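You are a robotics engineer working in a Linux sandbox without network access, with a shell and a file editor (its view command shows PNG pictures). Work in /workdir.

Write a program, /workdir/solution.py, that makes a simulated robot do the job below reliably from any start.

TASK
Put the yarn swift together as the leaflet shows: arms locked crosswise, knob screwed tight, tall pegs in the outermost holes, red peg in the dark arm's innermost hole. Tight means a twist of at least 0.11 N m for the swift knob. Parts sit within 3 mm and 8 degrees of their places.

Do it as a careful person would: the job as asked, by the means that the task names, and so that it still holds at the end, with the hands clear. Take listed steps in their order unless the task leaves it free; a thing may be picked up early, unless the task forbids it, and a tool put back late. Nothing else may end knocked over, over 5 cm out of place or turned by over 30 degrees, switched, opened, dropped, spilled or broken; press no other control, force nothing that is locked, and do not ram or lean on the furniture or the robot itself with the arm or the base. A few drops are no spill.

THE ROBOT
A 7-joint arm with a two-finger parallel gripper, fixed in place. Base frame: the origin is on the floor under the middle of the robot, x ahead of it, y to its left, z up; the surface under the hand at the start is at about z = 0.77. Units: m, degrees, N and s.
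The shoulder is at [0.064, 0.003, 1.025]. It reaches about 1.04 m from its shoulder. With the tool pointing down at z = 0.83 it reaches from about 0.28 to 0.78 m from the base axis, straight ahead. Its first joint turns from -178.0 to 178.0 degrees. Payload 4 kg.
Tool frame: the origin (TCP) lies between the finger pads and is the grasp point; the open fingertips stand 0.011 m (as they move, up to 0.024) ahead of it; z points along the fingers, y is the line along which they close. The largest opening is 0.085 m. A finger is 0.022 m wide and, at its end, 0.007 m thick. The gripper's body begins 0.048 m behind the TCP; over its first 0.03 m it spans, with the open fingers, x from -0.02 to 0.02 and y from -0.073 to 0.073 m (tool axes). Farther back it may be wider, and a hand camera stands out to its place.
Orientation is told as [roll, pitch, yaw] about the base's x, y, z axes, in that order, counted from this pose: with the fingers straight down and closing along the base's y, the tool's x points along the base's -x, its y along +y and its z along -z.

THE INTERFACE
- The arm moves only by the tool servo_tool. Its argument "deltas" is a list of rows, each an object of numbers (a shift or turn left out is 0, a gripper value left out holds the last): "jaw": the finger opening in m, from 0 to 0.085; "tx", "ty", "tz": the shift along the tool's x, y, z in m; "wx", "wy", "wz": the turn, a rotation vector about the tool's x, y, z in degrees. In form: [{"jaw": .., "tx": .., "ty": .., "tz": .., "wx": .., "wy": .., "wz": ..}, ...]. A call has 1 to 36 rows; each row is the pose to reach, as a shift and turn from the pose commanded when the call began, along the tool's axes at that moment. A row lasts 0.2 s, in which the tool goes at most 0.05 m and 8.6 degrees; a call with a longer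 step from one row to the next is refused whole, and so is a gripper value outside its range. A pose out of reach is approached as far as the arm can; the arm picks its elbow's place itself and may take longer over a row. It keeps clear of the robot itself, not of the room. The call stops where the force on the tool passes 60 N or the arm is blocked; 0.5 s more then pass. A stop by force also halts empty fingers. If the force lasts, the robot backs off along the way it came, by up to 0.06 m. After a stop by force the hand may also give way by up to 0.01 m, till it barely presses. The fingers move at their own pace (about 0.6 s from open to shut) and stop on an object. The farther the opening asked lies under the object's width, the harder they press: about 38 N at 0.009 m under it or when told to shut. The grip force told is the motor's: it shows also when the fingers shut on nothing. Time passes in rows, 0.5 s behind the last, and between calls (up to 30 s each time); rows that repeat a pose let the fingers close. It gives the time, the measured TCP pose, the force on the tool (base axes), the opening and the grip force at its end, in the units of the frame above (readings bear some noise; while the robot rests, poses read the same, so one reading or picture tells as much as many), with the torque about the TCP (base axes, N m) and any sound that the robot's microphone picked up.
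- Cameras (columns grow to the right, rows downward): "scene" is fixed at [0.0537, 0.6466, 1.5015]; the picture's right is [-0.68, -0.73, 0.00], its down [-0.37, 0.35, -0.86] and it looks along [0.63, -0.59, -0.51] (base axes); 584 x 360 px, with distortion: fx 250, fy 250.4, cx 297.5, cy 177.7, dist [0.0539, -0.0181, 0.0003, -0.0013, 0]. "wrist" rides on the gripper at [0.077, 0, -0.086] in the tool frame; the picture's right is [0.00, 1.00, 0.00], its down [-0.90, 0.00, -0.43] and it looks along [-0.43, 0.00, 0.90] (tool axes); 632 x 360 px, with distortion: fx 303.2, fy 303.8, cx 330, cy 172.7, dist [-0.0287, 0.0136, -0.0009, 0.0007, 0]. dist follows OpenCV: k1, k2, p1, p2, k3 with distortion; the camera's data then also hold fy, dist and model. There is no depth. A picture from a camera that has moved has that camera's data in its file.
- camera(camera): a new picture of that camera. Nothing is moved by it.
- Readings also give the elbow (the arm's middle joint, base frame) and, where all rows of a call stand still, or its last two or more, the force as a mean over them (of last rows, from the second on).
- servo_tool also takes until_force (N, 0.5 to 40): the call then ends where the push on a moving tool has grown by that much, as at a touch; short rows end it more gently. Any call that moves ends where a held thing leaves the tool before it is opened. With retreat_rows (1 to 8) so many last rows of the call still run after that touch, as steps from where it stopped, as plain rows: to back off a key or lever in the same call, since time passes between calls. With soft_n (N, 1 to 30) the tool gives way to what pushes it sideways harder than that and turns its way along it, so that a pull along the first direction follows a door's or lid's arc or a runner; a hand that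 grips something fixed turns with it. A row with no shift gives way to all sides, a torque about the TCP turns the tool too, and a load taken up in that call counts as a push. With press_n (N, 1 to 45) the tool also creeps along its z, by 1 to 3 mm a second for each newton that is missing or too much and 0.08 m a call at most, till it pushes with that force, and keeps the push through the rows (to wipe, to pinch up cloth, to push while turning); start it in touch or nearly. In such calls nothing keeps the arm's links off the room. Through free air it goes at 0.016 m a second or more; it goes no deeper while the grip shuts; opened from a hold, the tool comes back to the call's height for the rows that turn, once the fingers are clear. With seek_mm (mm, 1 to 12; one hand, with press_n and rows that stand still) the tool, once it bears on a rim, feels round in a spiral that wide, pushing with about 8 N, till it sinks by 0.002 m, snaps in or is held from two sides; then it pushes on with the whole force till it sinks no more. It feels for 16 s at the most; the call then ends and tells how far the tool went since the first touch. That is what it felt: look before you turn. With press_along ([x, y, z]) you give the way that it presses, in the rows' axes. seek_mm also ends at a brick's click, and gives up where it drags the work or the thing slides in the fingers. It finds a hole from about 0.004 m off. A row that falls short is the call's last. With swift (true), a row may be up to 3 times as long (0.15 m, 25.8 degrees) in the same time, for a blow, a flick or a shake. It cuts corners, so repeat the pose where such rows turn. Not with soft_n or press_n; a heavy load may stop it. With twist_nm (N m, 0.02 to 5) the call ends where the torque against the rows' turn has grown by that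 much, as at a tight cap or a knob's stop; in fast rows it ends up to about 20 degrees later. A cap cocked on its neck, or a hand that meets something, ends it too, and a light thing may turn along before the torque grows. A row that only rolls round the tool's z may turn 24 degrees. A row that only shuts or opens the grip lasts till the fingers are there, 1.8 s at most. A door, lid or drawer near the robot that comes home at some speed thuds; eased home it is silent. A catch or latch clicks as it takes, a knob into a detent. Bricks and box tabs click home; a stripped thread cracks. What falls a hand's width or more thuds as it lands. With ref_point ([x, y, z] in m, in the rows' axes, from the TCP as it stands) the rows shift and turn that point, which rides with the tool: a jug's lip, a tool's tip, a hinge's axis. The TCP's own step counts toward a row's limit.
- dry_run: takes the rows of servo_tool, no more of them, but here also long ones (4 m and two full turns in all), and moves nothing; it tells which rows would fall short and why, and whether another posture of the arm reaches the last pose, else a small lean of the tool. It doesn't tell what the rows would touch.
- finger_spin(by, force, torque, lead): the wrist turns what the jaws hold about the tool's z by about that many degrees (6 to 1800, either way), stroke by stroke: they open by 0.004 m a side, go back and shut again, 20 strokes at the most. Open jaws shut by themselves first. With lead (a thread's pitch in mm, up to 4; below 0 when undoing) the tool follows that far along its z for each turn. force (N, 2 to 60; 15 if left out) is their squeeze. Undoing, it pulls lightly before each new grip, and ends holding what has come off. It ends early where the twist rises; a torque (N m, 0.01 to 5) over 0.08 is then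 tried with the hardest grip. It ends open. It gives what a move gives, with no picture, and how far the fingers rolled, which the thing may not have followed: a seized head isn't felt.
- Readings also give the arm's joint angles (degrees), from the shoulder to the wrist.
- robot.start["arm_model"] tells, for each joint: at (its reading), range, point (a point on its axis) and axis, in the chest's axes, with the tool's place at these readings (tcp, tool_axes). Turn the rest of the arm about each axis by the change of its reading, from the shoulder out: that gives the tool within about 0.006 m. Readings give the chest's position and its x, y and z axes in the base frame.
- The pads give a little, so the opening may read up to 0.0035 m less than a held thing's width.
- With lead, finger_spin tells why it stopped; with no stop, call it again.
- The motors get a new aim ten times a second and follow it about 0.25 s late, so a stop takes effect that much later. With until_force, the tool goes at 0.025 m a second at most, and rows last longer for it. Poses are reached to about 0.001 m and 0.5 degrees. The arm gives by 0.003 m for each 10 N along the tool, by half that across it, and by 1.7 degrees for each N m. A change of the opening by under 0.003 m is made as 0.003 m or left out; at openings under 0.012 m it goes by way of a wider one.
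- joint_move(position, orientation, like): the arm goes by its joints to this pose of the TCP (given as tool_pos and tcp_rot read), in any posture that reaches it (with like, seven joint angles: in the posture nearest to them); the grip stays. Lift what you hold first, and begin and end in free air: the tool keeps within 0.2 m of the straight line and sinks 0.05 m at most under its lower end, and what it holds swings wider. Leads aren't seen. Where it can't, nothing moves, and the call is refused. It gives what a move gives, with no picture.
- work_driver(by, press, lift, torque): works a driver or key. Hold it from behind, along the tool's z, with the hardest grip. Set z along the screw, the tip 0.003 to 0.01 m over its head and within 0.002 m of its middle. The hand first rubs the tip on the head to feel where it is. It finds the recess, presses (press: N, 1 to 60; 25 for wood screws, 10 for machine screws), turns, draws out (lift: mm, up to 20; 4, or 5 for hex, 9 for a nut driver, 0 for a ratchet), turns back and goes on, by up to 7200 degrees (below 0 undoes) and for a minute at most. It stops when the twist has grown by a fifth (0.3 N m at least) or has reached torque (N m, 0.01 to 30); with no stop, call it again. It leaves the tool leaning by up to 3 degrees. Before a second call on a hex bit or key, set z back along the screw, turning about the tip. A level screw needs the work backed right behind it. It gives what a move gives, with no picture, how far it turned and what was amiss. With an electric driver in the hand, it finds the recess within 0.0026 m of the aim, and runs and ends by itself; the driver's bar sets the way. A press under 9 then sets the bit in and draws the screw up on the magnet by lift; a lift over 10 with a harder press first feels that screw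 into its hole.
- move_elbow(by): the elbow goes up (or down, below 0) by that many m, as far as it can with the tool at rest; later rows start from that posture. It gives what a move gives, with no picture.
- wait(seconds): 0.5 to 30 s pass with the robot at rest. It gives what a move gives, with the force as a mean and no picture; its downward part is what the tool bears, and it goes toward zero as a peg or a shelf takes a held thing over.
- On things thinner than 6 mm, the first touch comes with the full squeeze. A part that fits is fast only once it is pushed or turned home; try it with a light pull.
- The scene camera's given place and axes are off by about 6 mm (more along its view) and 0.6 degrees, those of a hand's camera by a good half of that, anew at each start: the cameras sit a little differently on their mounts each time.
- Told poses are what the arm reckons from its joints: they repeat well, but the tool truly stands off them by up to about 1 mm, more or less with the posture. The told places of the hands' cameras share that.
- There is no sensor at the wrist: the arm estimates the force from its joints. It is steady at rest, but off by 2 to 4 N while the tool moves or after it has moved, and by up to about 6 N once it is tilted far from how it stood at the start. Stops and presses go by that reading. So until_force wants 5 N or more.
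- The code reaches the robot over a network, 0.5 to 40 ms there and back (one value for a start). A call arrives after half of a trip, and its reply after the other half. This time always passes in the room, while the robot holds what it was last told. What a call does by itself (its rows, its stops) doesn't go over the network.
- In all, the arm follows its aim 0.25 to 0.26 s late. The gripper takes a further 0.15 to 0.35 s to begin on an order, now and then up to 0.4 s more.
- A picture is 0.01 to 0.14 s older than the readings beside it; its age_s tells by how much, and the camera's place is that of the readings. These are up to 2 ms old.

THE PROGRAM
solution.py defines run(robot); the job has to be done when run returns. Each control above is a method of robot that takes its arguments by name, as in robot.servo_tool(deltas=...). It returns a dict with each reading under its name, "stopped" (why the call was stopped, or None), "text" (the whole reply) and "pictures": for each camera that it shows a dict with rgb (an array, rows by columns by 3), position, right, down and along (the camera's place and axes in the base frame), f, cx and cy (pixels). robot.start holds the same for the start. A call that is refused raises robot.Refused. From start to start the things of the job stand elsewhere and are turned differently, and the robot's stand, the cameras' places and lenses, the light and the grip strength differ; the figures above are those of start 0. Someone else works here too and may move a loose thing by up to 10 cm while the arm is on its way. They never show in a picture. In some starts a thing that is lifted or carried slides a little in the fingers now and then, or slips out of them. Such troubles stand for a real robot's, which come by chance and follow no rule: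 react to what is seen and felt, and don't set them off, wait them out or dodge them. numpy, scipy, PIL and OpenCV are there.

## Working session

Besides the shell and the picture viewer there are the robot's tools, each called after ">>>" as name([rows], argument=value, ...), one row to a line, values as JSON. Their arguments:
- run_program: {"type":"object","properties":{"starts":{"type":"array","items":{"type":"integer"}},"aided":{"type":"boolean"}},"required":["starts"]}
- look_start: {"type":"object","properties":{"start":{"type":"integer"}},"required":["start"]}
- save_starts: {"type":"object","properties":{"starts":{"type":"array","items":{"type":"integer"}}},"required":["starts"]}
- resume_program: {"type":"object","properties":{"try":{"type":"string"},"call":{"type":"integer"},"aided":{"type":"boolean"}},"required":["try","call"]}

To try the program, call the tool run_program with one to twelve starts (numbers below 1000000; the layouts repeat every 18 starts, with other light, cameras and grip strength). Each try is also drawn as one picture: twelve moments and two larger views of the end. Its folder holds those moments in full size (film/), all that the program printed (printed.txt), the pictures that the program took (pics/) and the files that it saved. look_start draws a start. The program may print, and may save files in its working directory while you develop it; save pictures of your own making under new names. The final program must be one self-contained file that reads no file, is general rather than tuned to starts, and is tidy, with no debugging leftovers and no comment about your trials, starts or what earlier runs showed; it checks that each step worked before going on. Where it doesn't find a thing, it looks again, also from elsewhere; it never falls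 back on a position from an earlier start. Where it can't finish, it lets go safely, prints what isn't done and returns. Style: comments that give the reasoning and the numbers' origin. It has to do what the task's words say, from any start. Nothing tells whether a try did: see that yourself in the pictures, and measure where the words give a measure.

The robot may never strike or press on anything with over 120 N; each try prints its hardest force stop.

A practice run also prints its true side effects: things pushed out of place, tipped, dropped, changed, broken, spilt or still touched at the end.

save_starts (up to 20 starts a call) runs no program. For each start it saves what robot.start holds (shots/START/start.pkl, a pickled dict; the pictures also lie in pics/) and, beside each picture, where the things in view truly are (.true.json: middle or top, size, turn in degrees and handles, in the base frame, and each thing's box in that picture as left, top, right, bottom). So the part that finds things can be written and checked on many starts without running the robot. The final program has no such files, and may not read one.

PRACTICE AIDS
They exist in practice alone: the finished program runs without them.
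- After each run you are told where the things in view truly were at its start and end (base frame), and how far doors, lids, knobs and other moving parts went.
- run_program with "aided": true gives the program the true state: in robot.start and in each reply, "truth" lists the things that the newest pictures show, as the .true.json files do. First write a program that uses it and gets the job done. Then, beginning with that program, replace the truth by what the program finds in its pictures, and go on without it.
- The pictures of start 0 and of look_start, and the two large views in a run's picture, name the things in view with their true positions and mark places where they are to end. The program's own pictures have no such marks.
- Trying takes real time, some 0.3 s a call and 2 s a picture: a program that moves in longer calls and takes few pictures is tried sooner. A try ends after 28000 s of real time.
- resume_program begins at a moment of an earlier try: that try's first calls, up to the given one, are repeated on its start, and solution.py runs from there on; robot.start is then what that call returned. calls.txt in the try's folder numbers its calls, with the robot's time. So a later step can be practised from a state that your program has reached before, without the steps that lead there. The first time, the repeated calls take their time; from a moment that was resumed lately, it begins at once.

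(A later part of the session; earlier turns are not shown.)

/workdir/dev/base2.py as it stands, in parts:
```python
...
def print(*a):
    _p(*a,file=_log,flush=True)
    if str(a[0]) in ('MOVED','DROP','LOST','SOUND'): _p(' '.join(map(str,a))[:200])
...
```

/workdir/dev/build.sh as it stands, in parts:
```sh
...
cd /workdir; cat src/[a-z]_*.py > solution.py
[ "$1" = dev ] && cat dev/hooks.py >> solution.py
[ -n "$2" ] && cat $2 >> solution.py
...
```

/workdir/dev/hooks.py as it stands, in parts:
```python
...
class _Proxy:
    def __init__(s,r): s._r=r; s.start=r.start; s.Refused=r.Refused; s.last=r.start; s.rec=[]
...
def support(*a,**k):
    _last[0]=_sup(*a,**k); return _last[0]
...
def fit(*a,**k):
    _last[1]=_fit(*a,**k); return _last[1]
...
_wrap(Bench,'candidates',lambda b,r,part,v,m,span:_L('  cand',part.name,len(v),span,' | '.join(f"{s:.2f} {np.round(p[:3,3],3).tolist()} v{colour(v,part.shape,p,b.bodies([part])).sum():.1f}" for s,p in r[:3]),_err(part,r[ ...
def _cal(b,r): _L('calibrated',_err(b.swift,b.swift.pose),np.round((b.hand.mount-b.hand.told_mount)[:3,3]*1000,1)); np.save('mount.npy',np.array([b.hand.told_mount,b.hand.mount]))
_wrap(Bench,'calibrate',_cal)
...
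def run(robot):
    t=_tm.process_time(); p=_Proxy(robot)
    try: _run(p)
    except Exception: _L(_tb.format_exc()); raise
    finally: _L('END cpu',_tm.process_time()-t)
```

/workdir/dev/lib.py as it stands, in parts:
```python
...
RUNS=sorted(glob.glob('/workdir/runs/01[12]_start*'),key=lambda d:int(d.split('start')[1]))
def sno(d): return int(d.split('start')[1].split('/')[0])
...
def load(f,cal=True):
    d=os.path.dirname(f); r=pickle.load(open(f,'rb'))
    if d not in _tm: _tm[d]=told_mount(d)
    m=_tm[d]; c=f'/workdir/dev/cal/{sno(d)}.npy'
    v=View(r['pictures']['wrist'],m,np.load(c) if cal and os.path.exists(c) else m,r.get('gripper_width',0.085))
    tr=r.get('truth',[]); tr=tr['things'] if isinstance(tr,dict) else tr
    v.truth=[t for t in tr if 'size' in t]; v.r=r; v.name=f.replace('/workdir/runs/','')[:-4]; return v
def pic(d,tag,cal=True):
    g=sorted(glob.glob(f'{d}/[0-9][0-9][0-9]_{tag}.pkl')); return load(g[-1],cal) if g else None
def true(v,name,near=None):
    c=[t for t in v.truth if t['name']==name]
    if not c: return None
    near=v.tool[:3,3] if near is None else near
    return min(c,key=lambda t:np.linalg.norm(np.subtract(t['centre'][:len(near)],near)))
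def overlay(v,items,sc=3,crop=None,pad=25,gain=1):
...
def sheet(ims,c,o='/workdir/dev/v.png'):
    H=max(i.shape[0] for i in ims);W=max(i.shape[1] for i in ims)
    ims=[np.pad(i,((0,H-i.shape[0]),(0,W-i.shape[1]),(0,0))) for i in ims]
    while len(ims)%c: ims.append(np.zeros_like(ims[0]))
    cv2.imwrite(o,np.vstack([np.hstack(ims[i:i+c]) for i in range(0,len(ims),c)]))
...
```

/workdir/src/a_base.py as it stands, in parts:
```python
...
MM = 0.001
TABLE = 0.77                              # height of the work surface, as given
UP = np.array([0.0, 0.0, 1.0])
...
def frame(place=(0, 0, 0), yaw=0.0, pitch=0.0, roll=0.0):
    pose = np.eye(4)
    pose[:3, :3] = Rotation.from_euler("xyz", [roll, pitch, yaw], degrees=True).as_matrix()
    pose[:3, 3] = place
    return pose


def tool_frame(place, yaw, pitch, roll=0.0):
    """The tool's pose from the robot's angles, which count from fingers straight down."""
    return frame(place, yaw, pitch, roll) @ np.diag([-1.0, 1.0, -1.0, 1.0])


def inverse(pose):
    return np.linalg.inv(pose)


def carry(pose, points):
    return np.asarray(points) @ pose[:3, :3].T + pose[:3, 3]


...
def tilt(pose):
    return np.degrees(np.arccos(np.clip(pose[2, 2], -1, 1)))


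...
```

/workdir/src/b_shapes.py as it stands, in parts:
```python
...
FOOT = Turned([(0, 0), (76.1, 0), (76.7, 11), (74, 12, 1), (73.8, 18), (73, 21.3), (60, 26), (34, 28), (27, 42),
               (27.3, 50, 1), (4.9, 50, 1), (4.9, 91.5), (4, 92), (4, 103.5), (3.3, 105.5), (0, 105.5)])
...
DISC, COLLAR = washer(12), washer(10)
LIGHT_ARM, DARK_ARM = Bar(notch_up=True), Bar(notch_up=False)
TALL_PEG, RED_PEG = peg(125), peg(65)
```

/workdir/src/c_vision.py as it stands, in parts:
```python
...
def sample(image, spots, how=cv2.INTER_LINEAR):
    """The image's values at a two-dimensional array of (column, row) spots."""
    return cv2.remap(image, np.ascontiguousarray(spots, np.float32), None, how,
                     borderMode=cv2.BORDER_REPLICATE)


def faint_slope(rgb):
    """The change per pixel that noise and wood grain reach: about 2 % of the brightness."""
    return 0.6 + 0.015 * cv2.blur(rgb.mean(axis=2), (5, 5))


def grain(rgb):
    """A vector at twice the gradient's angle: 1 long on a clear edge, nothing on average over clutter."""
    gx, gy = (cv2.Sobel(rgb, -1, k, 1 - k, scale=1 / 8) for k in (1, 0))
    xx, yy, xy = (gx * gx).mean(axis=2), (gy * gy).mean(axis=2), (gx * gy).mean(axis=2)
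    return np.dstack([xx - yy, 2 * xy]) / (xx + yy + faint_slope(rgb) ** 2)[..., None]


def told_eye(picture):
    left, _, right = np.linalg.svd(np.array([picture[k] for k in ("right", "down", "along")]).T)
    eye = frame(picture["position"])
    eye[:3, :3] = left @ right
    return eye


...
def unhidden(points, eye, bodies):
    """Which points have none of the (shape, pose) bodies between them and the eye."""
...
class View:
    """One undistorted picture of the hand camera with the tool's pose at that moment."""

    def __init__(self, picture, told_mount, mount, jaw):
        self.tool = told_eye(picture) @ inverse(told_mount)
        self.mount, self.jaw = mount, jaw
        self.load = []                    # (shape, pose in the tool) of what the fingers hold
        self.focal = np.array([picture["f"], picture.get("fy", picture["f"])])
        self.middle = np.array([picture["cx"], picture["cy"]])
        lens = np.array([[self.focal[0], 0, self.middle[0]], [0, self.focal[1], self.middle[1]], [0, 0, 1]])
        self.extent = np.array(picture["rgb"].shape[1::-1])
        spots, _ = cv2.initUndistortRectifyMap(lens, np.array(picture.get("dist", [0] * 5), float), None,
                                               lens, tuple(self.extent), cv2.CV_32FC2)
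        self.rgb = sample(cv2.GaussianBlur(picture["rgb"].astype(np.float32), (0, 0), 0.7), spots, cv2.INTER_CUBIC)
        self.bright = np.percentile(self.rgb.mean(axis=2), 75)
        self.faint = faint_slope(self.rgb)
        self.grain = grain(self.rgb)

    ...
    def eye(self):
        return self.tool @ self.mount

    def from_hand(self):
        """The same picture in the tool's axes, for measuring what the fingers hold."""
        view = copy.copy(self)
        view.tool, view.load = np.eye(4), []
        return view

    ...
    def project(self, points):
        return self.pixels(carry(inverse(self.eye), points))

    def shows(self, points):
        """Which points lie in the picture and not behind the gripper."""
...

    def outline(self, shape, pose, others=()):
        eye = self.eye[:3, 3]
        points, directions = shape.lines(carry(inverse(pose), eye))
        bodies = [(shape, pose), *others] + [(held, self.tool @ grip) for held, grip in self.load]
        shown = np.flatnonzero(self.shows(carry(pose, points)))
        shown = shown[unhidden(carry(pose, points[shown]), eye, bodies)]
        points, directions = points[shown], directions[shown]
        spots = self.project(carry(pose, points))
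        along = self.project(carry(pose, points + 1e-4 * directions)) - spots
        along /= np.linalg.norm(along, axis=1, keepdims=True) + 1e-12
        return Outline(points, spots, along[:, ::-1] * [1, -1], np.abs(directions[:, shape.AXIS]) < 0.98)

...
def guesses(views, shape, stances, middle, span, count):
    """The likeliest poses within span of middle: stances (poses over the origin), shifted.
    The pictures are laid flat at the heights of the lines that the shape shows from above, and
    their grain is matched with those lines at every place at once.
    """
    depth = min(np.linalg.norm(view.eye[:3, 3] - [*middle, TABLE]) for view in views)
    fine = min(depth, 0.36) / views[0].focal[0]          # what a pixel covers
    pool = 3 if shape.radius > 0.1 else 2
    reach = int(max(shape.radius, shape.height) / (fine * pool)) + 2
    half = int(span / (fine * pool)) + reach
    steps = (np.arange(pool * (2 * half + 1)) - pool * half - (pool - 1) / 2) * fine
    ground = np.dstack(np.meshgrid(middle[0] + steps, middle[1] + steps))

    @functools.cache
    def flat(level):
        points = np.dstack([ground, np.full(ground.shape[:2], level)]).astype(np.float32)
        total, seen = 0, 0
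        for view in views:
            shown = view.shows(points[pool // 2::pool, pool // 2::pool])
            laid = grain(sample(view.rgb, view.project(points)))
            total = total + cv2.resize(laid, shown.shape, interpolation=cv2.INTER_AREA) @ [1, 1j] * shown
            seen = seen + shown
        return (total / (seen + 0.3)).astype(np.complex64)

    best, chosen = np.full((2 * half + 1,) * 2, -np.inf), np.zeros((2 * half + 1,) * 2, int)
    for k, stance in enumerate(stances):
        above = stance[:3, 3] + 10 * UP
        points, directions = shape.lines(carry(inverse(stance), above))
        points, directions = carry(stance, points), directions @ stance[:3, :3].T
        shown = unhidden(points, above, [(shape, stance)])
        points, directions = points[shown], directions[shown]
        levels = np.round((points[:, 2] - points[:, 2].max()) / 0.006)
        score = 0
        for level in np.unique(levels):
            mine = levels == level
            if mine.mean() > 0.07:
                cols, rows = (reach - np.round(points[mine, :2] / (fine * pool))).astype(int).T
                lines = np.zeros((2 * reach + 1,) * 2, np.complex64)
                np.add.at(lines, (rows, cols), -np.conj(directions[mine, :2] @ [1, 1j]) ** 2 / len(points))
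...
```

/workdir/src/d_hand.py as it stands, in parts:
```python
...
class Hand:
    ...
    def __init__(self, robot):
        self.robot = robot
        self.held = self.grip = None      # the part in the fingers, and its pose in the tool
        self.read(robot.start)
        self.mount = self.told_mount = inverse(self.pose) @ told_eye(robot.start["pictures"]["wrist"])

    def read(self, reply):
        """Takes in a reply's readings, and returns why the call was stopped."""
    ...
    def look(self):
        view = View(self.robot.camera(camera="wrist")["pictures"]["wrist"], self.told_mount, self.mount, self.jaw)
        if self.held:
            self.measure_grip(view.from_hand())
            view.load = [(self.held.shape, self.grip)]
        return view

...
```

```bash
cd /workdir; head -62 runs/016_start0/log.txt | cut -c1-250; grep -n -A12 "PICK" runs/016_start1/log.txt | cut -c1-250 | head -16; tail -1 runs/016_start0/log.txt
```

```text
[   8.9 c2 p-1] CALL joint_move None [0.4497, -0.0003, 1.1203] [-0.6, -0.2, -0.9] 0.0851 []
[  12.3 c3 p-1]   at [0.502, -0.29, 1.12, 150.0, 22.0, 0.0]
[  15.9 c5 p0]   at [0.58, 0.0, 1.12, 180.0, 22.0, 0.0]
[  19.4 c7 p1]   at [0.492, 0.307, 1.12, 212.0, 22.0, 0.0]
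[  19.4 c8 p2]   cand foot 3 0.6 0.82 [0.441, -0.025, 0.77] v2.6 err [ 2.7 -2.6 -0.3] tilt 0.0/0
[  26.8 c9 p2]   at [0.398, -0.068, 1.0, 170.342, 22.0, 0.0]
[  29.0 c11 p3]   at [0.404, 0.023, 1.0, 183.267, 22.0, 0.0]
[  29.0 c12 p4]   cand foot 2 0.12 0.74 [0.439, -0.025, 0.769] v2.5 err [ 1.3 -3.2 -1. ] tilt 0.0/0
[  44.0 c22 p9] calibrated err [ 0.6  0.2 -1. ] tilt 0.0/0 [ 1.9 -3.  -2.7]
[  51.1 c24 p9]   at [0.502, -0.29, 1.12, 150.0, 22.0, 0.0]
[  54.6 c26 p10]   at [0.58, 0.0, 1.12, 180.0, 22.0, 0.0]
[  58.2 c28 p11]   at [0.492, 0.307, 1.12, 212.0, 22.0, 0.0]
[  58.2 c29 p12]   cand foot 3 0.6 0.88 [0.439, -0.021, 0.77] v2.6 err [ 0.8  0.7 -0.3] tilt 0.0/0
[  66.5 c31 p12]   at [0.397, -0.065, 1.0, 170.725, 22.0, 0.0]
[  68.7 c33 p13]   at [0.401, 0.026, 1.0, 183.712, 22.0, 0.0]
[  68.7 c34 p14]   cand foot 2 0.12 0.81 [0.439, -0.022, 0.77] v2.4 err [ 0.7  0.4 -0.5] tilt 0.0/0
[  68.7 c34 p14]   cand brass disc 3 0.6 0.86 [0.522, 0.398, 0.795] v2.0 | 0.65 [0.522, 0.402, 0.771] v2.0 | 0.48 [0.517, 0.422, 0.77] v2.0 err [ 1.2  0.5 -0.6] tilt 0.0/0
[  76.2 c35 p14]   at [0.503, 0.327, 1.0, 212.991, 25.163, 0.0]
[  78.5 c37 p15]   at [0.448, 0.399, 1.0, 221.697, 25.163, 0.0]
[  78.5 c38 p16]   cand brass disc 2 0.12 0.93 [0.522, 0.398, 0.795] v3.5 | 0.54 [0.522, 0.401, 0.771] v3.5 err [ 1.2  0.3 -1. ] tilt 0.0/0
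[  78.5 c38 p16]   cand light arm 3 0.6 0.73 [0.673, -0.38, 0.79] v2.9 err [ 0.8 -0.3 -0.1] tilt 0.0/0 yaw -0.0
[  99.7 c40 p16]   at [0.502, -0.328, 1.0, 146.819, 43.58, 0.0]
[ 101.7 c42 p17]   at [0.54, -0.261, 1.0, 154.222, 43.58, 0.0]
[ 101.7 c43 p18]   cand light arm 2 0.12 0.77 [0.673, -0.38, 0.79] v2.8 | 0.38 [0.681, -0.385, 0.774] v2.8 err [ 1.4 -0.5 -0.3] tilt 0.0/0 yaw -0.1
[ 101.7 c43 p18]   cand dark arm 3 0.6 0.74 [0.674, -0.315, 0.79] v1.5 | 0.43 [0.614, -0.313, 0.79] v1.4 err [ 0.1 -0.5 -0.4] tilt 0.0/0 yaw -0.0
[ 101.7 c43 p18]   cand dark arm 2 0.12 0.71 [0.674, -0.315, 0.79] v1.3 | 0.43 [0.735, -0.386, 0.77] v2.0 | 0.40 [0.586, -0.383, 0.77] v2.3 err [ 0.3 -0.6  0.1] tilt 0.0/0 yaw -0.0
[ 101.7 c43 p18]   cand white collar 3 0.6 0.93 [0.529, 0.31, 0.796] v4.2 | 0.49 [0.529, 0.308, 0.771] v4.2 | 0.48 [0.524, 0.33, 0.771] v4.2 err [1.4 0.4 0.1] tilt 0.0/0
[ 101.7 c43 p18]   cand white collar 2 0.12 0.92 [0.529, 0.31, 0.796] v4.7 | 0.45 [0.531, 0.305, 0.771] v4.7 err [1.1 0.4 0.4] tilt 0.0/0
[ 101.7 c43 p18]   cand knob 3 0.6 0.81 [0.453, 0.329, 0.795] v1.8 | 0.56 [0.449, 0.329, 0.771] v1.7 | 0.38 [0.79, 0.396, 0.77] v1.7 err [ 0.6  0.7 -0.5] tilt 0.0/0
[ 101.7 c43 p18]   cand knob 2 0.12 0.83 [0.452, 0.329, 0.796] v1.8 | 0.53 [0.446, 0.325, 0.77] v1.8 err [0.3 0.6 0.4] tilt 0.0/0
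[ 101.7 c43 p18]   cand tall peg 3 0.6  
[ 101.7 c43 p18]   cand tall peg 3 0.6  
[ 101.7 c43 p18]   cand tall peg 3 0.6  
[ 101.7 c43 p18]   cand tall peg 3 0.6  
[ 101.7 c43 p18]   cand red peg 3 0.6 0.67 [0.446, 0.408, 0.779] v1.4 err [ 1.6  0.1 -0.4] tilt 0.4/0
[ 101.7 c43 p18]   cand red peg 2 0.12 0.81 [0.446, 0.408, 0.779] v1.6 err [ 1.   0.3 -0.4] tilt 0.2/0
[ 139.8 c45 p18]   at [0.218, 0.311, 1.12, 235.0, 22.0, 0.0]
[ 143.0 c47 p19]   at [0.377, 0.124, 1.12, 198.0, 22.0, 0.0]
[ 146.2 c49 p20]   at [0.375, -0.124, 1.12, 162.0, 22.0, 0.0]
[ 149.3 c51 p21]   at [0.218, -0.311, 1.12, 125.0, 22.0, 0.0]
[ 149.3 c52 p22]   cand tall peg 4 0.6 0.62 [0.39, 0.268, 0.779] v2.7 | 0.59 [0.377, 0.418, 0.778] v2.3 | 0.55 [0.386, 0.318, 0.778] v2.3 err [ 1.5  0.2 -0.8] tilt 0.3/0
[ 164.3 c54 p22]   at [0.383, 0.208, 1.0, 208.529, 22.0, 0.0]
[ 166.5 c56 p23]   at [0.331, 0.284, 1.0, 220.592, 22.0, 0.0]
[ 166.5 c57 p24]   cand tall peg 2 0.12 0.69 [0.389, 0.268, 0.779] v3.0 | 0.56 [0.385, 0.318, 0.779] v2.7 | 0.48 [0.381, 0.368, 0.779] v2.5 err [ 0.9  0.2 -0.7] tilt 0.2/0
[ 166.5 c57 p24]   cand tall peg 4 0.6 0.62 [0.385, 0.318, 0.779] v2.0 | 0.59 [0.377, 0.418, 0.778] v2.3 | 0.47 [0.381, 0.368, 0.779] v2.1 err [ 1.2 -0.  -0.9] tilt 0.3/0
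[ 166.5 c57 p24]   cand tall peg 2 0.12 0.56 [0.385, 0.318, 0.779] v2.7 | 0.51 [0.377, 0.418, 0.778] v2.7 | 0.48 [0.381, 0.368, 0.779] v2.5 err [ 1.2 -0.3 -0.4] tilt 0.2/0
[ 166.5 c57 p24]   cand tall peg 4 0.6 0.59 [0.377, 0.418, 0.778] v2.3 | 0.52 [0.381, 0.368, 0.779] v2.1 err [ 1.3  0.6 -1.5] tilt 0.2/0
[ 187.6 c58 p24]   at [0.385, 0.357, 1.0, 222.842, 22.0, 0.0]
[ 189.8 c60 p25]   at [0.316, 0.419, 1.0, 232.997, 22.0, 0.0]
[ 189.8 c61 p26]   cand tall peg 2 0.12 0.63 [0.381, 0.367, 0.779] v2.3 | 0.53 [0.377, 0.418, 0.779] v3.0 err [ 1.  -0.6 -0.6] tilt 0.0/0
[ 189.8 c61 p26]   cand tall peg 4 0.6 0.64 [0.377, 0.418, 0.778] v2.3 err [ 1.4  0.6 -1.6] tilt 0.2/0
[ 189.8 c61 p26]   cand tall peg 2 0.12 0.53 [0.377, 0.418, 0.779] v3.0 err [ 1.2  0.5 -0.4] tilt 0.2/0
[ 189.8 c61 p26] PICK brass disc [0.522, 0.398, 0.795]
[ 204.7 c62 p26]   at [0.522, 0.398, 0.873, 220.001, 0.0, 0.0]
[ 204.7 c63 p27]   follow brass disc 0.78 err [0.9 0.1 0. ] tilt 0.0/0 moved 0.3 -0.0
[ 207.9 c65 p28]   follow brass disc 0.79 err [1.1 0.2 0.1] tilt 0.0/0 moved 0.2 0.0
[ 211.5 c67 p28] PUT brass disc
[ 217.2 c69 p28]   at [0.439, -0.022, 0.933, 170.0, -0.1, 0.0]
[ 217.2 c70 p29]   grip brass disc 0.75 err [-0.5 -0.1  0.1] tilt 0.5/0 w 0.0521 in tool [-1.1  0.4 22.7]
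[ 217.2 c70 p29]   follow foot 0.80 err [ 0.5  0.1 -0.6] tilt 0.0/0 moved 0.4 0.0
[ 218.7 c72 p30]   grip brass disc 0.75 err [-0.8 -0.7  0.8] tilt 0.4/0 w 0.0521 in tool [-1.1  0.4 22.6]
[ 218.7 c72 p30]   follow foot 0.83 err [ 0.5  0.3 -0.6] tilt 0.0/0 moved 0.2 0.0
51:[ 192.6 c61 p26] PICK brass disc [0.637, 0.376, 0.796]
52-[ 199.0 c62 p26]   at [0.637, 0.376, 0.874, 130.0, 0.0, 0.0]
53-[ 199.0 c63 p27]   follow brass disc 0.86 err [ 1.1 -1.1 -0.2] tilt 0.0/0 moved 1.6 0.0
54-[ 202.2 c65 p28]   follow brass disc 0.82 err [ 0.9 -1.3  0.5] tilt 0.0/0 moved 0.3 -0.0
55-[ 205.9 c67 p28] PUT brass disc
56-[ 210.5 c68 p28]   at [0.591, 0.049, 0.933, 189.999, 0.0, -0.2]
57-[ 210.5 c69 p29]   grip brass disc 0.77 err [-1.2 -0.9  0.5] tilt 0.4/0 w 0.0496 in tool [-1.8 -0.  22.5]
58-[ 210.5 c69 p29]   follow foot 0.81 err [ 1.3 -1.2 -0.4] tilt 0.0/0 moved 0.2 -0.0
59-[ 212.1 c71 p30]   grip brass disc 0.79 err [-0.7 -0.7 -0.1] tilt 0.3/0 w 0.0496 in tool [-1.7 -0.  22.5]
60-[ 212.1 c71 p30]   follow foot 0.82 err [ 1.1 -1.4 -0.4] tilt 0.0/0 moved 0.2 0.0
61-[ 214.5 c72 p30] CALL servo_tool stopped in row 8: the force on the tool changed by as much as was asked; the commanded pose now lies on the row's line, as far along as the tool got [0.5927, 0.0499, 0.8832] [-2.6, 2.0, -3.0] 0.0496 ["stopped in ro
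62-[ 214.5 c73 p31]   grip brass disc 0.74 err [-1.3 -1.5  0.6] tilt 0.3/0 w 0.0496 in tool [-1.8 -0.  22.6]
63-[ 214.5 c73 p31] SETBACK the brass disc did not go down to its seat
[ 292.0 c126 p52] END cpu 121.298368715
```

```bash
cd /workdir/dev; cat > c10.py <<'E'
from lib import *
def ringfit(v,S,name):
    t=true(v,name); g=inverse(v.tool)@frame(np.array(t['centre'])-S.height/2*UP)
    return fit([v.from_hand()],S,g,[1.5,1,1.5,.3,2,.5],reaches=(8,6,4,2,1.5),axes=np.eye(4))
for d in RUNS:
    v=pic(d,'disc_in')
    if v is None or v.jaw<0.04: continue
    out=[]
    for tag in ('disc_hover','disc_in'):
        v=pic(d,tag); g=ringfit(v,DISC,'brass bearing disc'); v.load=[(DISC,g)]; t=true(v,'swift foot')
        f=fit([v],FOOT,frame([*t['centre'][:2],TABLE]),[3,3,.3,0,0,0],reaches=(8,6,4,2,1.5)); p=v.tool@g
        out+= [v.tool[:3,:3].T@np.r_[(p-f)[:2,3],0]*1000, round(tilt(p),1), (p[2,3]-true(v,'brass bearing disc')['centre'][2]+.006)*1000]
        out+=['foot',(f[:3,3]-[*t['centre'][:2],TABLE])*1000]
    print(sno(d),*[np.round(o,1) if not isinstance(o,str) else o for o in out])
for s in (0,1):
    m=np.load(f'../runs/016_start{s}/mount.npy'); o=np.load(f'cal/{s}.npy')
    for x in (m[1],o):
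        e=inverse(m[0])@x; print(s,e[:3,3]*1000,Rotation.from_matrix(e[:3,:3]).as_rotvec(degrees=True))
E
python c10.py
```

```text
0 [ 0.9 -0.2  0. ] 0.1 0.5 foot [0.3 0.3 0.1] [ 0.6  0.  -0. ] 0.1 0.8 foot [0.2 0.2 0.2]
1 [ 0.3 -0.1  0. ] 0.1 1.1 foot [ 0.9 -1.2  0. ] [ 0.6 -0.3  0. ] 0.3 0.8 foot [ 0.8 -1.1  0.2]
5 [0.2 0.2 0. ] 0.6 0.6 foot [-0.4 -0.1  0.1] [0.4 0.1 0. ] 0.3 0.3 foot [-0.3 -0.2  0.1]
6 [0.6 0.4 0. ] 0.2 1.0 foot [-0.8 -0.7  0.1] [ 0.8 -0.1 -0. ] 0.2 0.9 foot [-1.1 -1.   0.2]
7 [0.7 0.6 0. ] 0.1 1.2 foot [0.7 0.9 0. ] [ 0.5  0.2 -0. ] 0.0 0.5 foot [0.8 1.1 0.1]
8 [ 1.  -0.2 -0. ] 0.1 0.9 foot [-0.8  0.4  0.1] [ 0.8 -0.1 -0. ] 0.1 0.3 foot [-0.6  0.6  0.1]
9 [-0.8 -0.3  0. ] 0.4 0.3 foot [ 0.9 -1.   0.1] [ 0.5 -0.3 -0. ] 0.4 0.6 foot [ 0.6 -1.1  0.1]
10 [ 0.2 -0.8 -0. ] 0.2 0.8 foot [-0.9 -0.2 -0.1] [ 0.  -0.3 -0. ] 0.2 0.6 foot [-0.8  0.2 -0. ]
11 [1.2 0.5 0.1] 0.6 1.4 foot [-0.3 -1.2  0.1] [ 0.6 -0.   0. ] 0.2 0.5 foot [-0.4 -1.4  0. ]
12 [-0.7  0.1  0. ] 0.1 0.8 foot [-0.5 -0.6  0.1] [-0.   0.2  0. ] 0.1 0.7 foot [-0.6 -0.4  0.2]
13 [-0.3  0.8 -0. ] 0.6 0.8 foot [ 0.5 -0.1  0.1] [ 0.5 -0.3  0. ] 0.3 0.8 foot [ 0.1 -0.3  0.1]
14 [ 0.9 -0.5  0. ] 0.2 0.9 foot [0.4 0.3 0. ] [ 0.5 -0.3 -0. ] 0.1 0.6 foot [0.3 0.2 0.1]
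15 [-0.1  0.2 -0. ] 0.1 0.7 foot [-0.3 -0.9 -0. ] [ 0.4  0.2 -0. ] 0.1 0.5 foot [-0.3 -1.  -0. ]
16 [ 0.8  0.1 -0. ] 0.3 0.8 foot [-0.9 -0.5  0. ] [ 0.7  0.  -0. ] 0.2 0.7 foot [-1.3 -0.6  0.1]
0 [-3.04 -0.61 -3.25] [-0.27 -0.06  0.08]
0 [-3.18 -0.23 -3.66] [-0.26 -0.02 -0.04]
1 [ 1.55  0.31 -0.47] [-0.1  -0.07  0.18]
1 [ 1.54  0.12 -0.9 ] [-0.21 -0.08  0.48]
```

```bash
cd /workdir/dev; cat >> lib.py <<'E'
def P(run,n):
    d=glob.glob(f'/workdir/runs/{run}')[0]; r=pickle.load(open(f'{d}/{n:03d}_p.pkl','rb')); m=np.load(d+'/mount.npy')
    v=View(r['pictures']['wrist'],m[0],m[1],r['gripper_width']); tr=r.get('truth',[]); tr=tr['things'] if isinstance(tr,dict) else tr
    v.truth=[t for t in tr if 'size' in t]; v.r=r; v.name=f'{os.path.basename(d)}/{n}'; return v
E
cat > c11.py <<'E'
from lib import *
v=P('016_start1',30); h=v.from_hand(); ims=[]
for x in (0,-1.8):
    g=frame([x*MM,0,.023],0,180)
    g2=fit([h],DISC,g,[1.5,.5,1.5,.3,2,.5],reaches=(6,4,2,1.5),axes=np.eye(4)); print(g2[:3,3]*1000,support([h],DISC,g),support([h],DISC,g2))
    ims.append(overlay(h,[(DISC,g2)],sc=4,crop=(170,130)))
sheet(ims,2)
E
python c11.py; sed -n 62,80p ../runs/016_start0/log.txt | cut -c1-230
```

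```text
[-1.7  -0.02 22.47] 0.36328147183689175 0.7877091151057152
[-1.76 -0.02 22.53] 0.7826910661236872 0.7882612726506599
[ 218.7 c72 p30]   follow foot 0.83 err [ 0.5  0.3 -0.6] tilt 0.0/0 moved 0.2 0.0
[ 223.1 c73 p30] CALL servo_tool stopped in row 17: the force on the tool changed by as much as was asked; the commanded pose now lies on the row's line, as far along as the tool got [0.4394, -0.022, 0.8434] [-0.2, -1.2, -2.2] 0.0
[ 223.1 c74 p31]   grip brass disc 0.73 err [ 0.1 -0.2  0.8] tilt 0.4/0 w 0.0521 in tool [-1.   0.4 22.6]
[ 226.1 c77 p32]   sits brass disc True 0.78 err [1.1 0.5 0.7] tilt 0.2/0 off nominal [0.6 0.2 1. ]
[ 226.1 c77 p32] PICK light arm [0.673, -0.38, 0.79]
[ 230.8 c78 p32]   at [0.637, -0.38, 0.869, 178.936, 0.0, 0.0]
[ 230.8 c79 p33]   follow light arm 0.83 err [ 1.  -0.1 -0.6] tilt 0.0/0 yaw -0.1 moved 0.6 0.0
[ 234.0 c81 p34]   follow light arm 0.77 err [ 0.8 -0.2 -0.7] tilt 0.0/0 yaw -0.0 moved 0.2 0.0
[ 236.9 c83 p34] PUT light arm
[ 236.9 c83 p34] cross 46.0
[ 243.9 c85 p34]   at [0.413, -0.048, 0.935, 226.041, -0.1, 0.0]
[ 243.9 c86 p35]   grip light arm 0.72 err [-0.7 -1.5 -1.6] tilt 1.3/0 yaw -0.1 w 0.0319 in tool [34.5  0.5 25.3]
[ 243.9 c86 p35]   follow foot 0.76 err [ 0.5  0.1 -0.6] tilt 0.0/0 moved 0.2 -0.0
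[ 245.4 c88 p36]   grip light arm 0.74 err [-0.2 -0.9 -0.7] tilt 0.5/1 yaw -0.3 w 0.0319 in tool [34.9  0.6 24.7]
[ 245.4 c88 p36]   follow foot 0.73 err [ 0.6  0.3 -0.5] tilt 0.0/0 moved 0.2 -0.0
[ 247.7 c89 p36] CALL servo_tool stopped in row 8: the force on the tool changed by as much as was asked; the commanded pose now lies on the row's line, as far along as the tool got [0.4142, -0.0472, 0.8833] [-1.2, 1.5, 1.7] 0.031
[ 247.7 c90 p37]   grip light arm 0.67 err [-0.4 -1.6 -2. ] tilt 1.6/1 yaw -0.1 w 0.0319 in tool [34.2  0.4 25.6]
[ 247.7 c90 p37] SETBACK the light arm did not go down to its seat
[ 250.1 c91 p37] PUT light arm
```

View /workdir/dev/v.png

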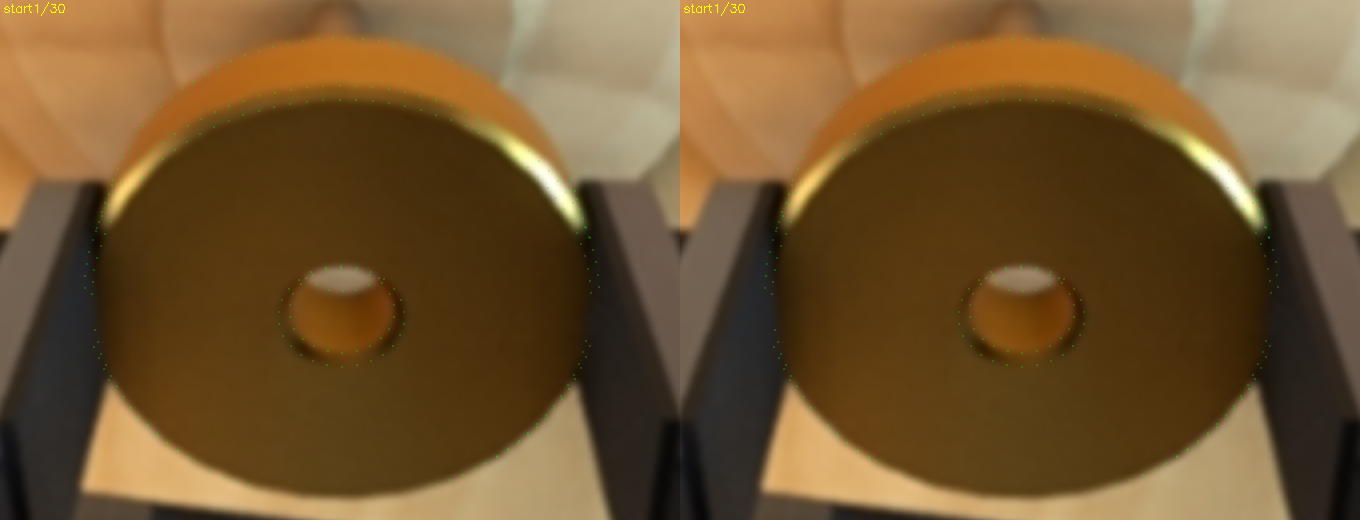

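```bash
cd /workdir/dev; cat > c11.py <<'E'
from lib import *
ims=[]
for n in (27,28,29,30,31,32,33):
    v=P('016_start1',n); h=v.from_hand(); td=true(v,'brass bearing disc'); tf=true(v,'swift foot')
    g=inverse(v.tool)@frame(np.array(td['centre'])-.006*UP)
    g=fit([h],DISC,g,[1.5,1.5,1.5,.3,2,.5],reaches=(8,6,4,2,1.5),axes=np.eye(4))
    print(n,v.r['tool_pos'],v.r['tcp_rot'],np.round(v.tool[:3,3],4).tolist(),td['centre'],tf and tf['centre'],g[:3,3]*1000,np.round((v.tool@g)[:3,3],4).tolist(),end=' ')
    if n>28:
        v.load=[(DISC,g)]
        f=fit([v],FOOT,frame([*tf['centre'][:2],TABLE]),[3,3,.3,0,0,0],reaches=(8,6,4,2,1.5)); print(np.round(f[:3,3],4).tolist(),end='')
        if n in(29,30): ims.append(overlay(v,[(FOOT,f)],sc=3,crop=(240,230)))
    print()
sheet(ims,2)
E
python c11.py
```

```text
27 [0.6369, 0.3762, 0.8741] [-0.1, -0.3, 130.0] [0.6378, 0.3753, 0.8738] [0.635, 0.379, 0.802] [0.59, 0.051, 0.823] [-2.64 -0.44 77.82] [0.6362, 0.3778, 0.796] 
28 [0.6358, 0.3778, 0.8185] [0.0, -0.3, 130.0] [0.637, 0.3767, 0.8186] [0.635, 0.379, 0.802] [0.59, 0.051, 0.823] [-1.14  0.11 21.95] [0.6361, 0.3775, 0.7967] 
29 [0.5906, 0.0493, 0.933] [-0.2, -0.1, -170.1] [0.5921, 0.0488, 0.9332] [0.59, 0.05, 0.916] [0.59, 0.051, 0.823] [-1.9  -0.03 22.64] [0.5902, 0.0485, 0.9106] [0.5913, 0.0498, 0.77]
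30 [0.5932, 0.0496, 0.9024] [-0.2, -0.3, -170.0] [0.5947, 0.0491, 0.9024] [0.592, 0.05, 0.886] [0.59, 0.051, 0.823] [-1.74 -0.01 22.52] [0.5929, 0.0488, 0.8798] [0.5911, 0.0496, 0.7699]
31 [0.5927, 0.0499, 0.8832] [0.2, -0.6, -170.0] [0.5945, 0.0496, 0.8831] [0.592, 0.051, 0.866] [0.59, 0.051, 0.823] [-1.85 -0.04 22.66] [0.5924, 0.0491, 0.8605] [0.5913, 0.0496, 0.7699]
32 [0.5937, 0.0497, 0.9328] [0.0, -0.7, -170.0] [0.5951, 0.0492, 0.9328] [0.593, 0.05, 0.916] [0.59, 0.051, 0.823] [-1.79 -0.07 22.5 ] [0.593, 0.0488, 0.9103] [0.5911, 0.0496, 0.77]
33 [0.5926, 0.0503, 0.901] [-0.2, -0.2, -170.0] [0.5942, 0.0501, 0.9011] [0.592, 0.051, 0.884] [0.59, 0.051, 0.823] [-1.78 -0.02 22.56] [0.5924, 0.0498, 0.8785] [0.591, 0.05, 0.77]
```

View /workdir/dev/v.png

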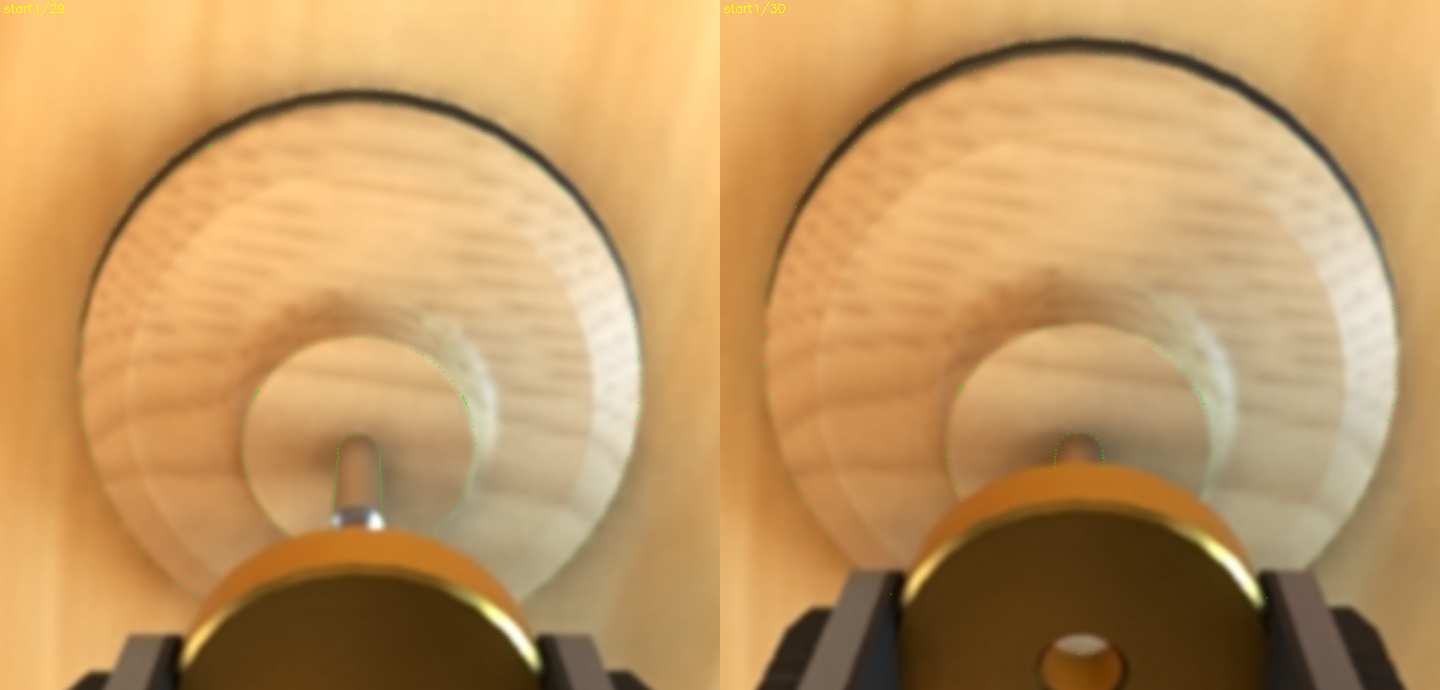

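```bash
cd /workdir/dev; cat > c12.py <<'E'
from lib import *
for d in RUNS[:10]:
    A=[];B=[];Q=[]
    for f in sorted(glob.glob(d+'/[0-9]*.pkl')):
        r=pickle.load(open(f,'rb'))
        if 'wrist' not in r['pictures']: continue
        ro,p,y=r['tcp_rot']; T=tool_frame(r['tool_pos'],y,p,ro); E=told_eye(r['pictures']['wrist'])
        A.append(np.c_[T[:3,:3],np.eye(3)]); B.append(E[:3,3]-T[:3,3]); Q.append((inverse(T)@E)[:3,:3])
    x=np.linalg.lstsq(np.vstack(A),np.concatenate(B),rcond=None)[0]; res=(np.array(A)@x-B)*1000
    R=Rotation.from_matrix(Q); e=(R.mean().inv()*R).as_rotvec(degrees=True)
    print(sno(d),'m',x[:3]*1000,'b',x[3:]*1000,'res',res.std(0),np.abs(res).max(0),'rot',e.std(0),np.abs(e).max(0))
E
python c12.py
```

```text
0 m [ 76.83  -0.03 -86.06] b [0.64 0.15 0.26] res [0.15 0.14 0.14] [0.5  0.43 0.43] rot [0.03 0.03 0.03] [0.07 0.08 0.06]
1 m [ 76.83  -0.07 -86.07] b [ 0.67 -0.22  0.29] res [0.18 0.16 0.18] [0.48 0.41 0.46] rot [0.05 0.06 0.04] [0.14 0.14 0.11]
4 m [ 76.81  -0.14 -86.23] b [-0.51  0.31  0.11] res [0.14 0.1  0.18] [0.25 0.19 0.37] rot [0.04 0.03 0.03] [0.08 0.1  0.05]
5 m [ 76.79   0.02 -86.17] b [-0.18 -0.68  0.18] res [0.15 0.17 0.14] [0.48 0.37 0.42] rot [0.04 0.05 0.04] [0.14 0.12 0.08]
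6 m [ 76.84  -0.04 -86.06] b [-0.48 -0.87  0.32] res [0.16 0.17 0.16] [0.42 0.44 0.44] rot [0.03 0.03 0.03] [0.07 0.1  0.08]
7 m [ 76.88   0.   -85.92] b [0.6  0.62 0.46] res [0.16 0.18 0.15] [0.49 0.46 0.47] rot [0.04 0.03 0.03] [0.09 0.1  0.08]
8 m [ 76.81  -0.02 -86.22] b [-0.1   0.69  0.12] res [0.16 0.15 0.15] [0.51 0.39 0.55] rot [0.03 0.03 0.03] [0.07 0.08 0.07]
9 m [ 76.8  -0.  -86.1] b [ 0.49 -0.75  0.27] res [0.16 0.16 0.16] [0.42 0.33 0.46] rot [0.05 0.03 0.03] [0.09 0.09 0.08]
10 m [ 76.83  -0.   -86.1 ] b [-0.71  0.51  0.26] res [0.15 0.16 0.14] [0.44 0.52 0.3 ] rot [0.03 0.03 0.03] [0.1  0.08 0.07]
11 m [ 76.8    0.04 -86.17] b [ 0.4  -0.63  0.14] res [0.16 0.15 0.16] [0.46 0.42 0.49] rot [0.04 0.03 0.03] [0.09 0.08 0.07]
```

```bash
cd /workdir; python - <<'E'
p='src/c_vision.py'; c=open(p).read()
c=c.replace('''    def __init__(self, picture, told_mount, mount, jaw):
        self.tool = told_eye(picture) @ inverse(told_mount)
        self.mount, self.jaw = mount, jaw
''','''    def __init__(self, picture, tool, mount, jaw):
        self.tool, self.mount, self.jaw = tool, mount, jaw
''')
open(p,'w').write(c)
p='src/d_hand.py'; c=open(p).read()
c=c.replace("self.mount = self.told_mount = inverse","self.mount = inverse").replace("self.told_mount, self.mount, self.jaw)","self.pose, self.mount, self.jaw)")
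open(p,'w').write(c)
p='dev/hooks.py'; c=open(p).read()
c=c.replace("b.hand.told_mount","inverse(tool_frame(b.hand.robot.start['tool_pos'],*b.hand.robot.start['tcp_rot'][::-1]))@told_eye(b.hand.robot.start['pictures']['wrist'])")
open(p,'w').write(c)
p='dev/lib.py'; c=open(p).read()
c=c.replace("v=View(r['pictures']['wrist'],m,np.load","v=View(r['pictures']['wrist'],told_eye(r['pictures']['wrist'])@inverse(m),np.load")
c=c.replace("v=View(r['pictures']['wrist'],m[0],m[1],","v=View(r['pictures']['wrist'],tool_frame(r['tool_pos'],*r['tcp_rot'][::-1]),m[1],")
open(p,'w').write(c)
E
cd dev; cat > c13.py <<'E'
from lib import *
import cProfile,pstats
def go():
  for d in RUNS[::2]:
    V=[pic(d,f'survey{k}') for k in range(3)]; T=[t for v in V for t in v.truth if t['name']=='tall swift peg']
    t0=time.time(); G=guesses(V,TALL_PEG,[frame([0,0,.779])],np.array([0.55,0.0]),0.6,100); t1=time.time()-t0
    out=[]
    for i,g in enumerate(G):
        if min(np.linalg.norm(g[:2,3]-t['centre'][:2]) for t in T)<0.006:
            p=fit(V,TALL_PEG,g,[3,3,1,.7,.7,2],reaches=(6,4,2,1.5)); out.append((i,round(support(V,TALL_PEG,p),2)))
    print(sno(d),round(t1,1),[(i,float(s)) for i,s in out])
  t0=time.time(); G=guesses(V,LIGHT_ARM,[frame([0,0,.79],y) for y in np.arange(-90,90,1.5)],np.array([0.55,0.0]),0.6,12); print(time.time()-t0)
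  t0=time.time(); [fit(V,LIGHT_ARM,g,[3,3,1,0,0,2],[(FOOT,frame([.5,0,.77]))]*5,reaches=(6,4,2,1.5)) for g in G]; print(time.time()-t0)
cProfile.run('go()','/tmp/prof'); pstats.Stats('/tmp/prof').sort_stats('tottime').print_stats(12)
E
python c13.py | cut -c1-170
```

```text
0 6.4 []
4 6.4 [(2, 0.59), (3, 0.53), (5, 0.48), (6, 0.47)]
6 6.4 [(7, 0.55), (20, 0.44), (27, 0.46)]
8 6.6 []
10 6.6 [(4, 0.57), (23, 0.52), (57, 0.48)]
12 6.6 [(23, 0.54), (96, 0.56)]
14 6.6 []
16 6.4 []
6.1755690574646
0.8958799839019775
Sun Dec 27 19:36:27 2026    /tmp/prof

         820336 function calls (820107 primitive calls) in 60.341 seconds

   Ordered by: internal time
   List reduced from 439 to 12 due to restriction <12>

   ncalls  tottime  percall  cumtime  percall filename:lineno(function)
     8185   20.139    0.002   20.139    0.002 {method 'reduce' of 'numpy.ufunc' objects}
     2470    9.008    0.004    9.008    0.004 /workdir/src/c_vision.py:91(pixels)
     7215    6.156    0.001    6.157    0.001 /workdir/src/a_base.py:37(carry)
      525    5.130    0.010   12.237    0.023 /workdir/src/c_vision.py:98(shows)
     1272    3.443    0.003    3.443    0.003 {built-in method scipy.fft._pocketfft.pypocketfft.c2c}
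      225    2.857    0.013   26.088    0.116 /workdir/src/c_vision.py:18(grain)
      983    1.905    0.002    1.905    0.002 {remap}
      450    1.588    0.004    1.588    0.004 {Sobel}
     6300    1.497    0.000    1.497    0.000 {built-in method numpy._core._multiarray_umath.interp}
       67    0.879    0.013   53.184    0.794 /workdir/src/c_vision.py:209(flat)
```

```bash
cd /workdir; python - <<'E'
p='src/c_vision.py'; c=open(p).read()
c=c.replace('''def faint_slope(rgb):
    """The change per pixel that noise and wood grain reach: about 2 % of the brightness."""
    return 0.6 + 0.015 * cv2.blur(rgb.mean(axis=2), (5, 5))
''','''def grey(rgb):
    return cv2.transform(rgb, np.full((1, 3), 1 / 3))


def faint_slope(rgb):
    """The change per pixel that noise and wood grain reach: about 2 % of the brightness."""
    return 0.6 + 0.015 * cv2.blur(grey(rgb), (5, 5))
''')
c=c.replace("xx, yy, xy = (gx * gx).mean(axis=2), (gy * gy).mean(axis=2), (gx * gy).mean(axis=2)\n    return np.dstack([xx - yy, 2 * xy]) / (xx + yy + faint_slope(rgb) ** 2)[..., None]",
 "xx, yy, xy = grey(gx * gx), grey(gy * gy), grey(gx * gy)\n    total = xx + yy + faint_slope(rgb) ** 2\n    return cv2.merge([(xx - yy) / total, 2 * xy / total])")
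c=c.replace("np.percentile(self.rgb.mean(axis=2), 75)","np.percentile(grey(self.rgb), 75)")
c=c.replace('''    steps = (np.arange(pool * (2 * half + 1)) - pool * half - (pool - 1) / 2) * fine
    ground = np.dstack(np.meshgrid(middle[0] + steps, middle[1] + steps))

    @functools.cache
    def flat(level):
        points = np.dstack([ground, np.full(ground.shape[:2], level)]).astype(np.float32)
        total, seen = 0, 0
        for view in views:
            shown = view.shows(points[pool // 2::pool, pool // 2::pool])
            laid = grain(sample(view.rgb, view.project(points)))
            total = total + cv2.resize(laid, shown.shape, interpolation=cv2.INTER_AREA) @ [1, 1j] * shown
            seen = seen + shown
        return (total / (seen + 0.3)).astype(np.complex64)
''','''    cells, corner = 2 * half + 1, middle - (pool * half + (pool - 1) / 2) * fine

    @functools.cache
    def flat(level):
        total, seen = 0, 0
        for view in views:
            laid, shown = view.laid_flat([*corner, level], fine, pool * cells)
            shown = shown[::pool, ::pool]
            total = total + cv2.resize(grain(laid), (cells, cells), interpolation=cv2.INTER_AREA).view(np.complex64)[..., 0] * shown
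            seen = seen + shown
        return total / (seen + np.float32(0.3))
''')
c=c.replace("np.full((2 * half + 1,) * 2, -np.inf), np.zeros((2 * half + 1,) * 2, int)","np.full((cells, cells), -np.inf), np.zeros((cells, cells), int)")
c=c.replace('''    def outline(self, shape, pose, others=()):''','''    @functools.cached_property
    def unblocked(self):
        """The pixels through which the camera sees past the gripper."""
        rays = (np.dstack(np.meshgrid(*map(np.arange, self.extent))) - self.middle) / self.focal
        return self.shows(carry(self.eye, np.dstack([rays, np.ones(rays.shape[:2])]))).astype(np.uint8)

    def laid_flat(self, corner, spacing, count):
        """The picture on a level square grid that begins at corner, and where on it anything is seen."""
        grid = inverse(self.eye)[:3] @ [[spacing, 0, corner[0]], [0, spacing, corner[1]], [0, 0, corner[2]], [0, 0, 1]]
        laid, shown = (cv2.warpPerspective(image, self.lens @ grid, (count, count), borderMode=cv2.BORDER_REPLICATE,
                                           flags=cv2.INTER_LINEAR | cv2.WARP_INVERSE_MAP)
                       for image in (self.rgb, self.unblocked))
        ahead = np.add.outer(grid[2, 1] * np.arange(count), grid[2, 0] * np.arange(count) + grid[2, 2]) > 0
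        return laid, shown * ahead

    def outline(self, shape, pose, others=()):''')
c=c.replace("        lens = np.array([[self.focal[0]","        self.lens = np.array([[self.focal[0]").replace("initUndistortRectifyMap(lens,","initUndistortRectifyMap(self.lens,").replace("                                               lens, tuple","                                               self.lens, tuple")
c=c.replace("shown = unhidden(points, above, [(shape, stance)])\n","shown = unhidden(points, above, [(shape, stance)]) & (points[:, 2] > points[:, 2].max() - TOPF)\n")
open(p,'w').write(c)
E
cd dev; cat > c13.py <<'E'
from lib import *
import lib,cProfile,pstats
def go():
 for lib.TOPF in (0.025,0.055,0.09):
  for d in RUNS[::2]:
    V=[pic(d,f'survey{k}') for k in range(3)]; T=[t for v in V for t in v.truth if t['name']=='tall swift peg']
    t0=time.time(); G=guesses(V,TALL_PEG,[frame([0,0,.779])],np.array([0.55,0.0]),0.6,100); t1=time.time()-t0
    out=[]
    for i,g in enumerate(G):
        if min(np.linalg.norm(g[:2,3]-t['centre'][:2]) for t in T)<0.006:
            p=fit(V,TALL_PEG,g,[3,3,1,.7,.7,2],reaches=(6,4,2,1.5)); out.append((i,round(support(V,TALL_PEG,p),2)))
    print(lib.TOPF,sno(d),round(t1,1),[(i,float(s)) for i,s in out])
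 t0=time.time(); G=guesses(V,LIGHT_ARM,[frame([0,0,.79],y) for y in np.arange(-90,90,1.5)],np.array([0.55,0.0]),0.6,12); print(time.time()-t0)
cProfile.run('go()','/tmp/prof'); pstats.Stats('/tmp/prof').sort_stats('tottime').print_stats(8)
E
python c13.py | cut -c1-170
```

```text
0.025 0 0.7 []
0.025 4 0.6 [(0, 0.53), (1, 0.59), (2, 0.48), (19, 0.47)]
0.025 6 0.6 [(1, 0.55), (4, 0.46), (13, 0.44)]
0.025 8 0.7 []
0.025 10 0.6 [(1, 0.57), (12, 0.52), (16, 0.48)]
0.025 12 0.6 [(4, 0.54), (83, 0.56)]
0.025 14 0.6 []
0.025 16 0.6 []
0.055 0 0.9 []
0.055 4 0.9 [(1, 0.53), (2, 0.59), (3, 0.47), (7, 0.48)]
0.055 6 0.9 [(5, 0.55), (16, 0.46), (29, 0.33), (83, 0.44)]
0.055 8 1.0 []
0.055 10 1.0 [(3, 0.57), (28, 0.52), (45, 0.19)]
0.055 12 0.9 [(0, 0.54), (97, 0.56)]
0.055 14 0.9 []
0.055 16 1.0 []
0.09 0 1.4 []
0.09 4 1.3 [(1, 0.59), (3, 0.53), (4, 0.47), (6, 0.48)]
0.09 6 1.2 [(6, 0.55), (12, 0.46), (24, 0.44), (70, 0.33)]
0.09 8 1.3 []
0.09 10 1.3 [(2, 0.57), (18, 0.52), (72, 0.48)]
0.09 12 1.2 [(5, 0.54), (85, 0.49)]
0.09 14 1.3 []
0.09 16 1.3 []
4.125770568847656
Sun Dec 27 19:37:36 2026    /tmp/prof

         1599177 function calls (1598564 primitive calls) in 29.299 seconds

   Ordered by: internal time
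   List reduced from 449 to 8 due to restriction <8>

   ncalls  tottime  percall  cumtime  percall filename:lineno(function)
      738    6.168    0.008    6.168    0.008 {warpPerspective}
     1440    4.039    0.003    4.039    0.003 {built-in method scipy.fft._pocketfft.pypocketfft.c2c}
      882    2.821    0.003    2.821    0.003 {Sobel}
      441    2.731    0.006    9.993    0.023 /workdir/src/c_vision.py:22(grain)
     1908    2.313    0.001    2.313    0.001 {transform}
      123    1.052    0.009   21.333    0.173 /workdir/src/c_vision.py:228(flat)
      513    1.018    0.002    1.018    0.002 {blur}
      642    1.012    0.002    2.384    0.004 /workdir/src/c_vision.py:103(shows)
```

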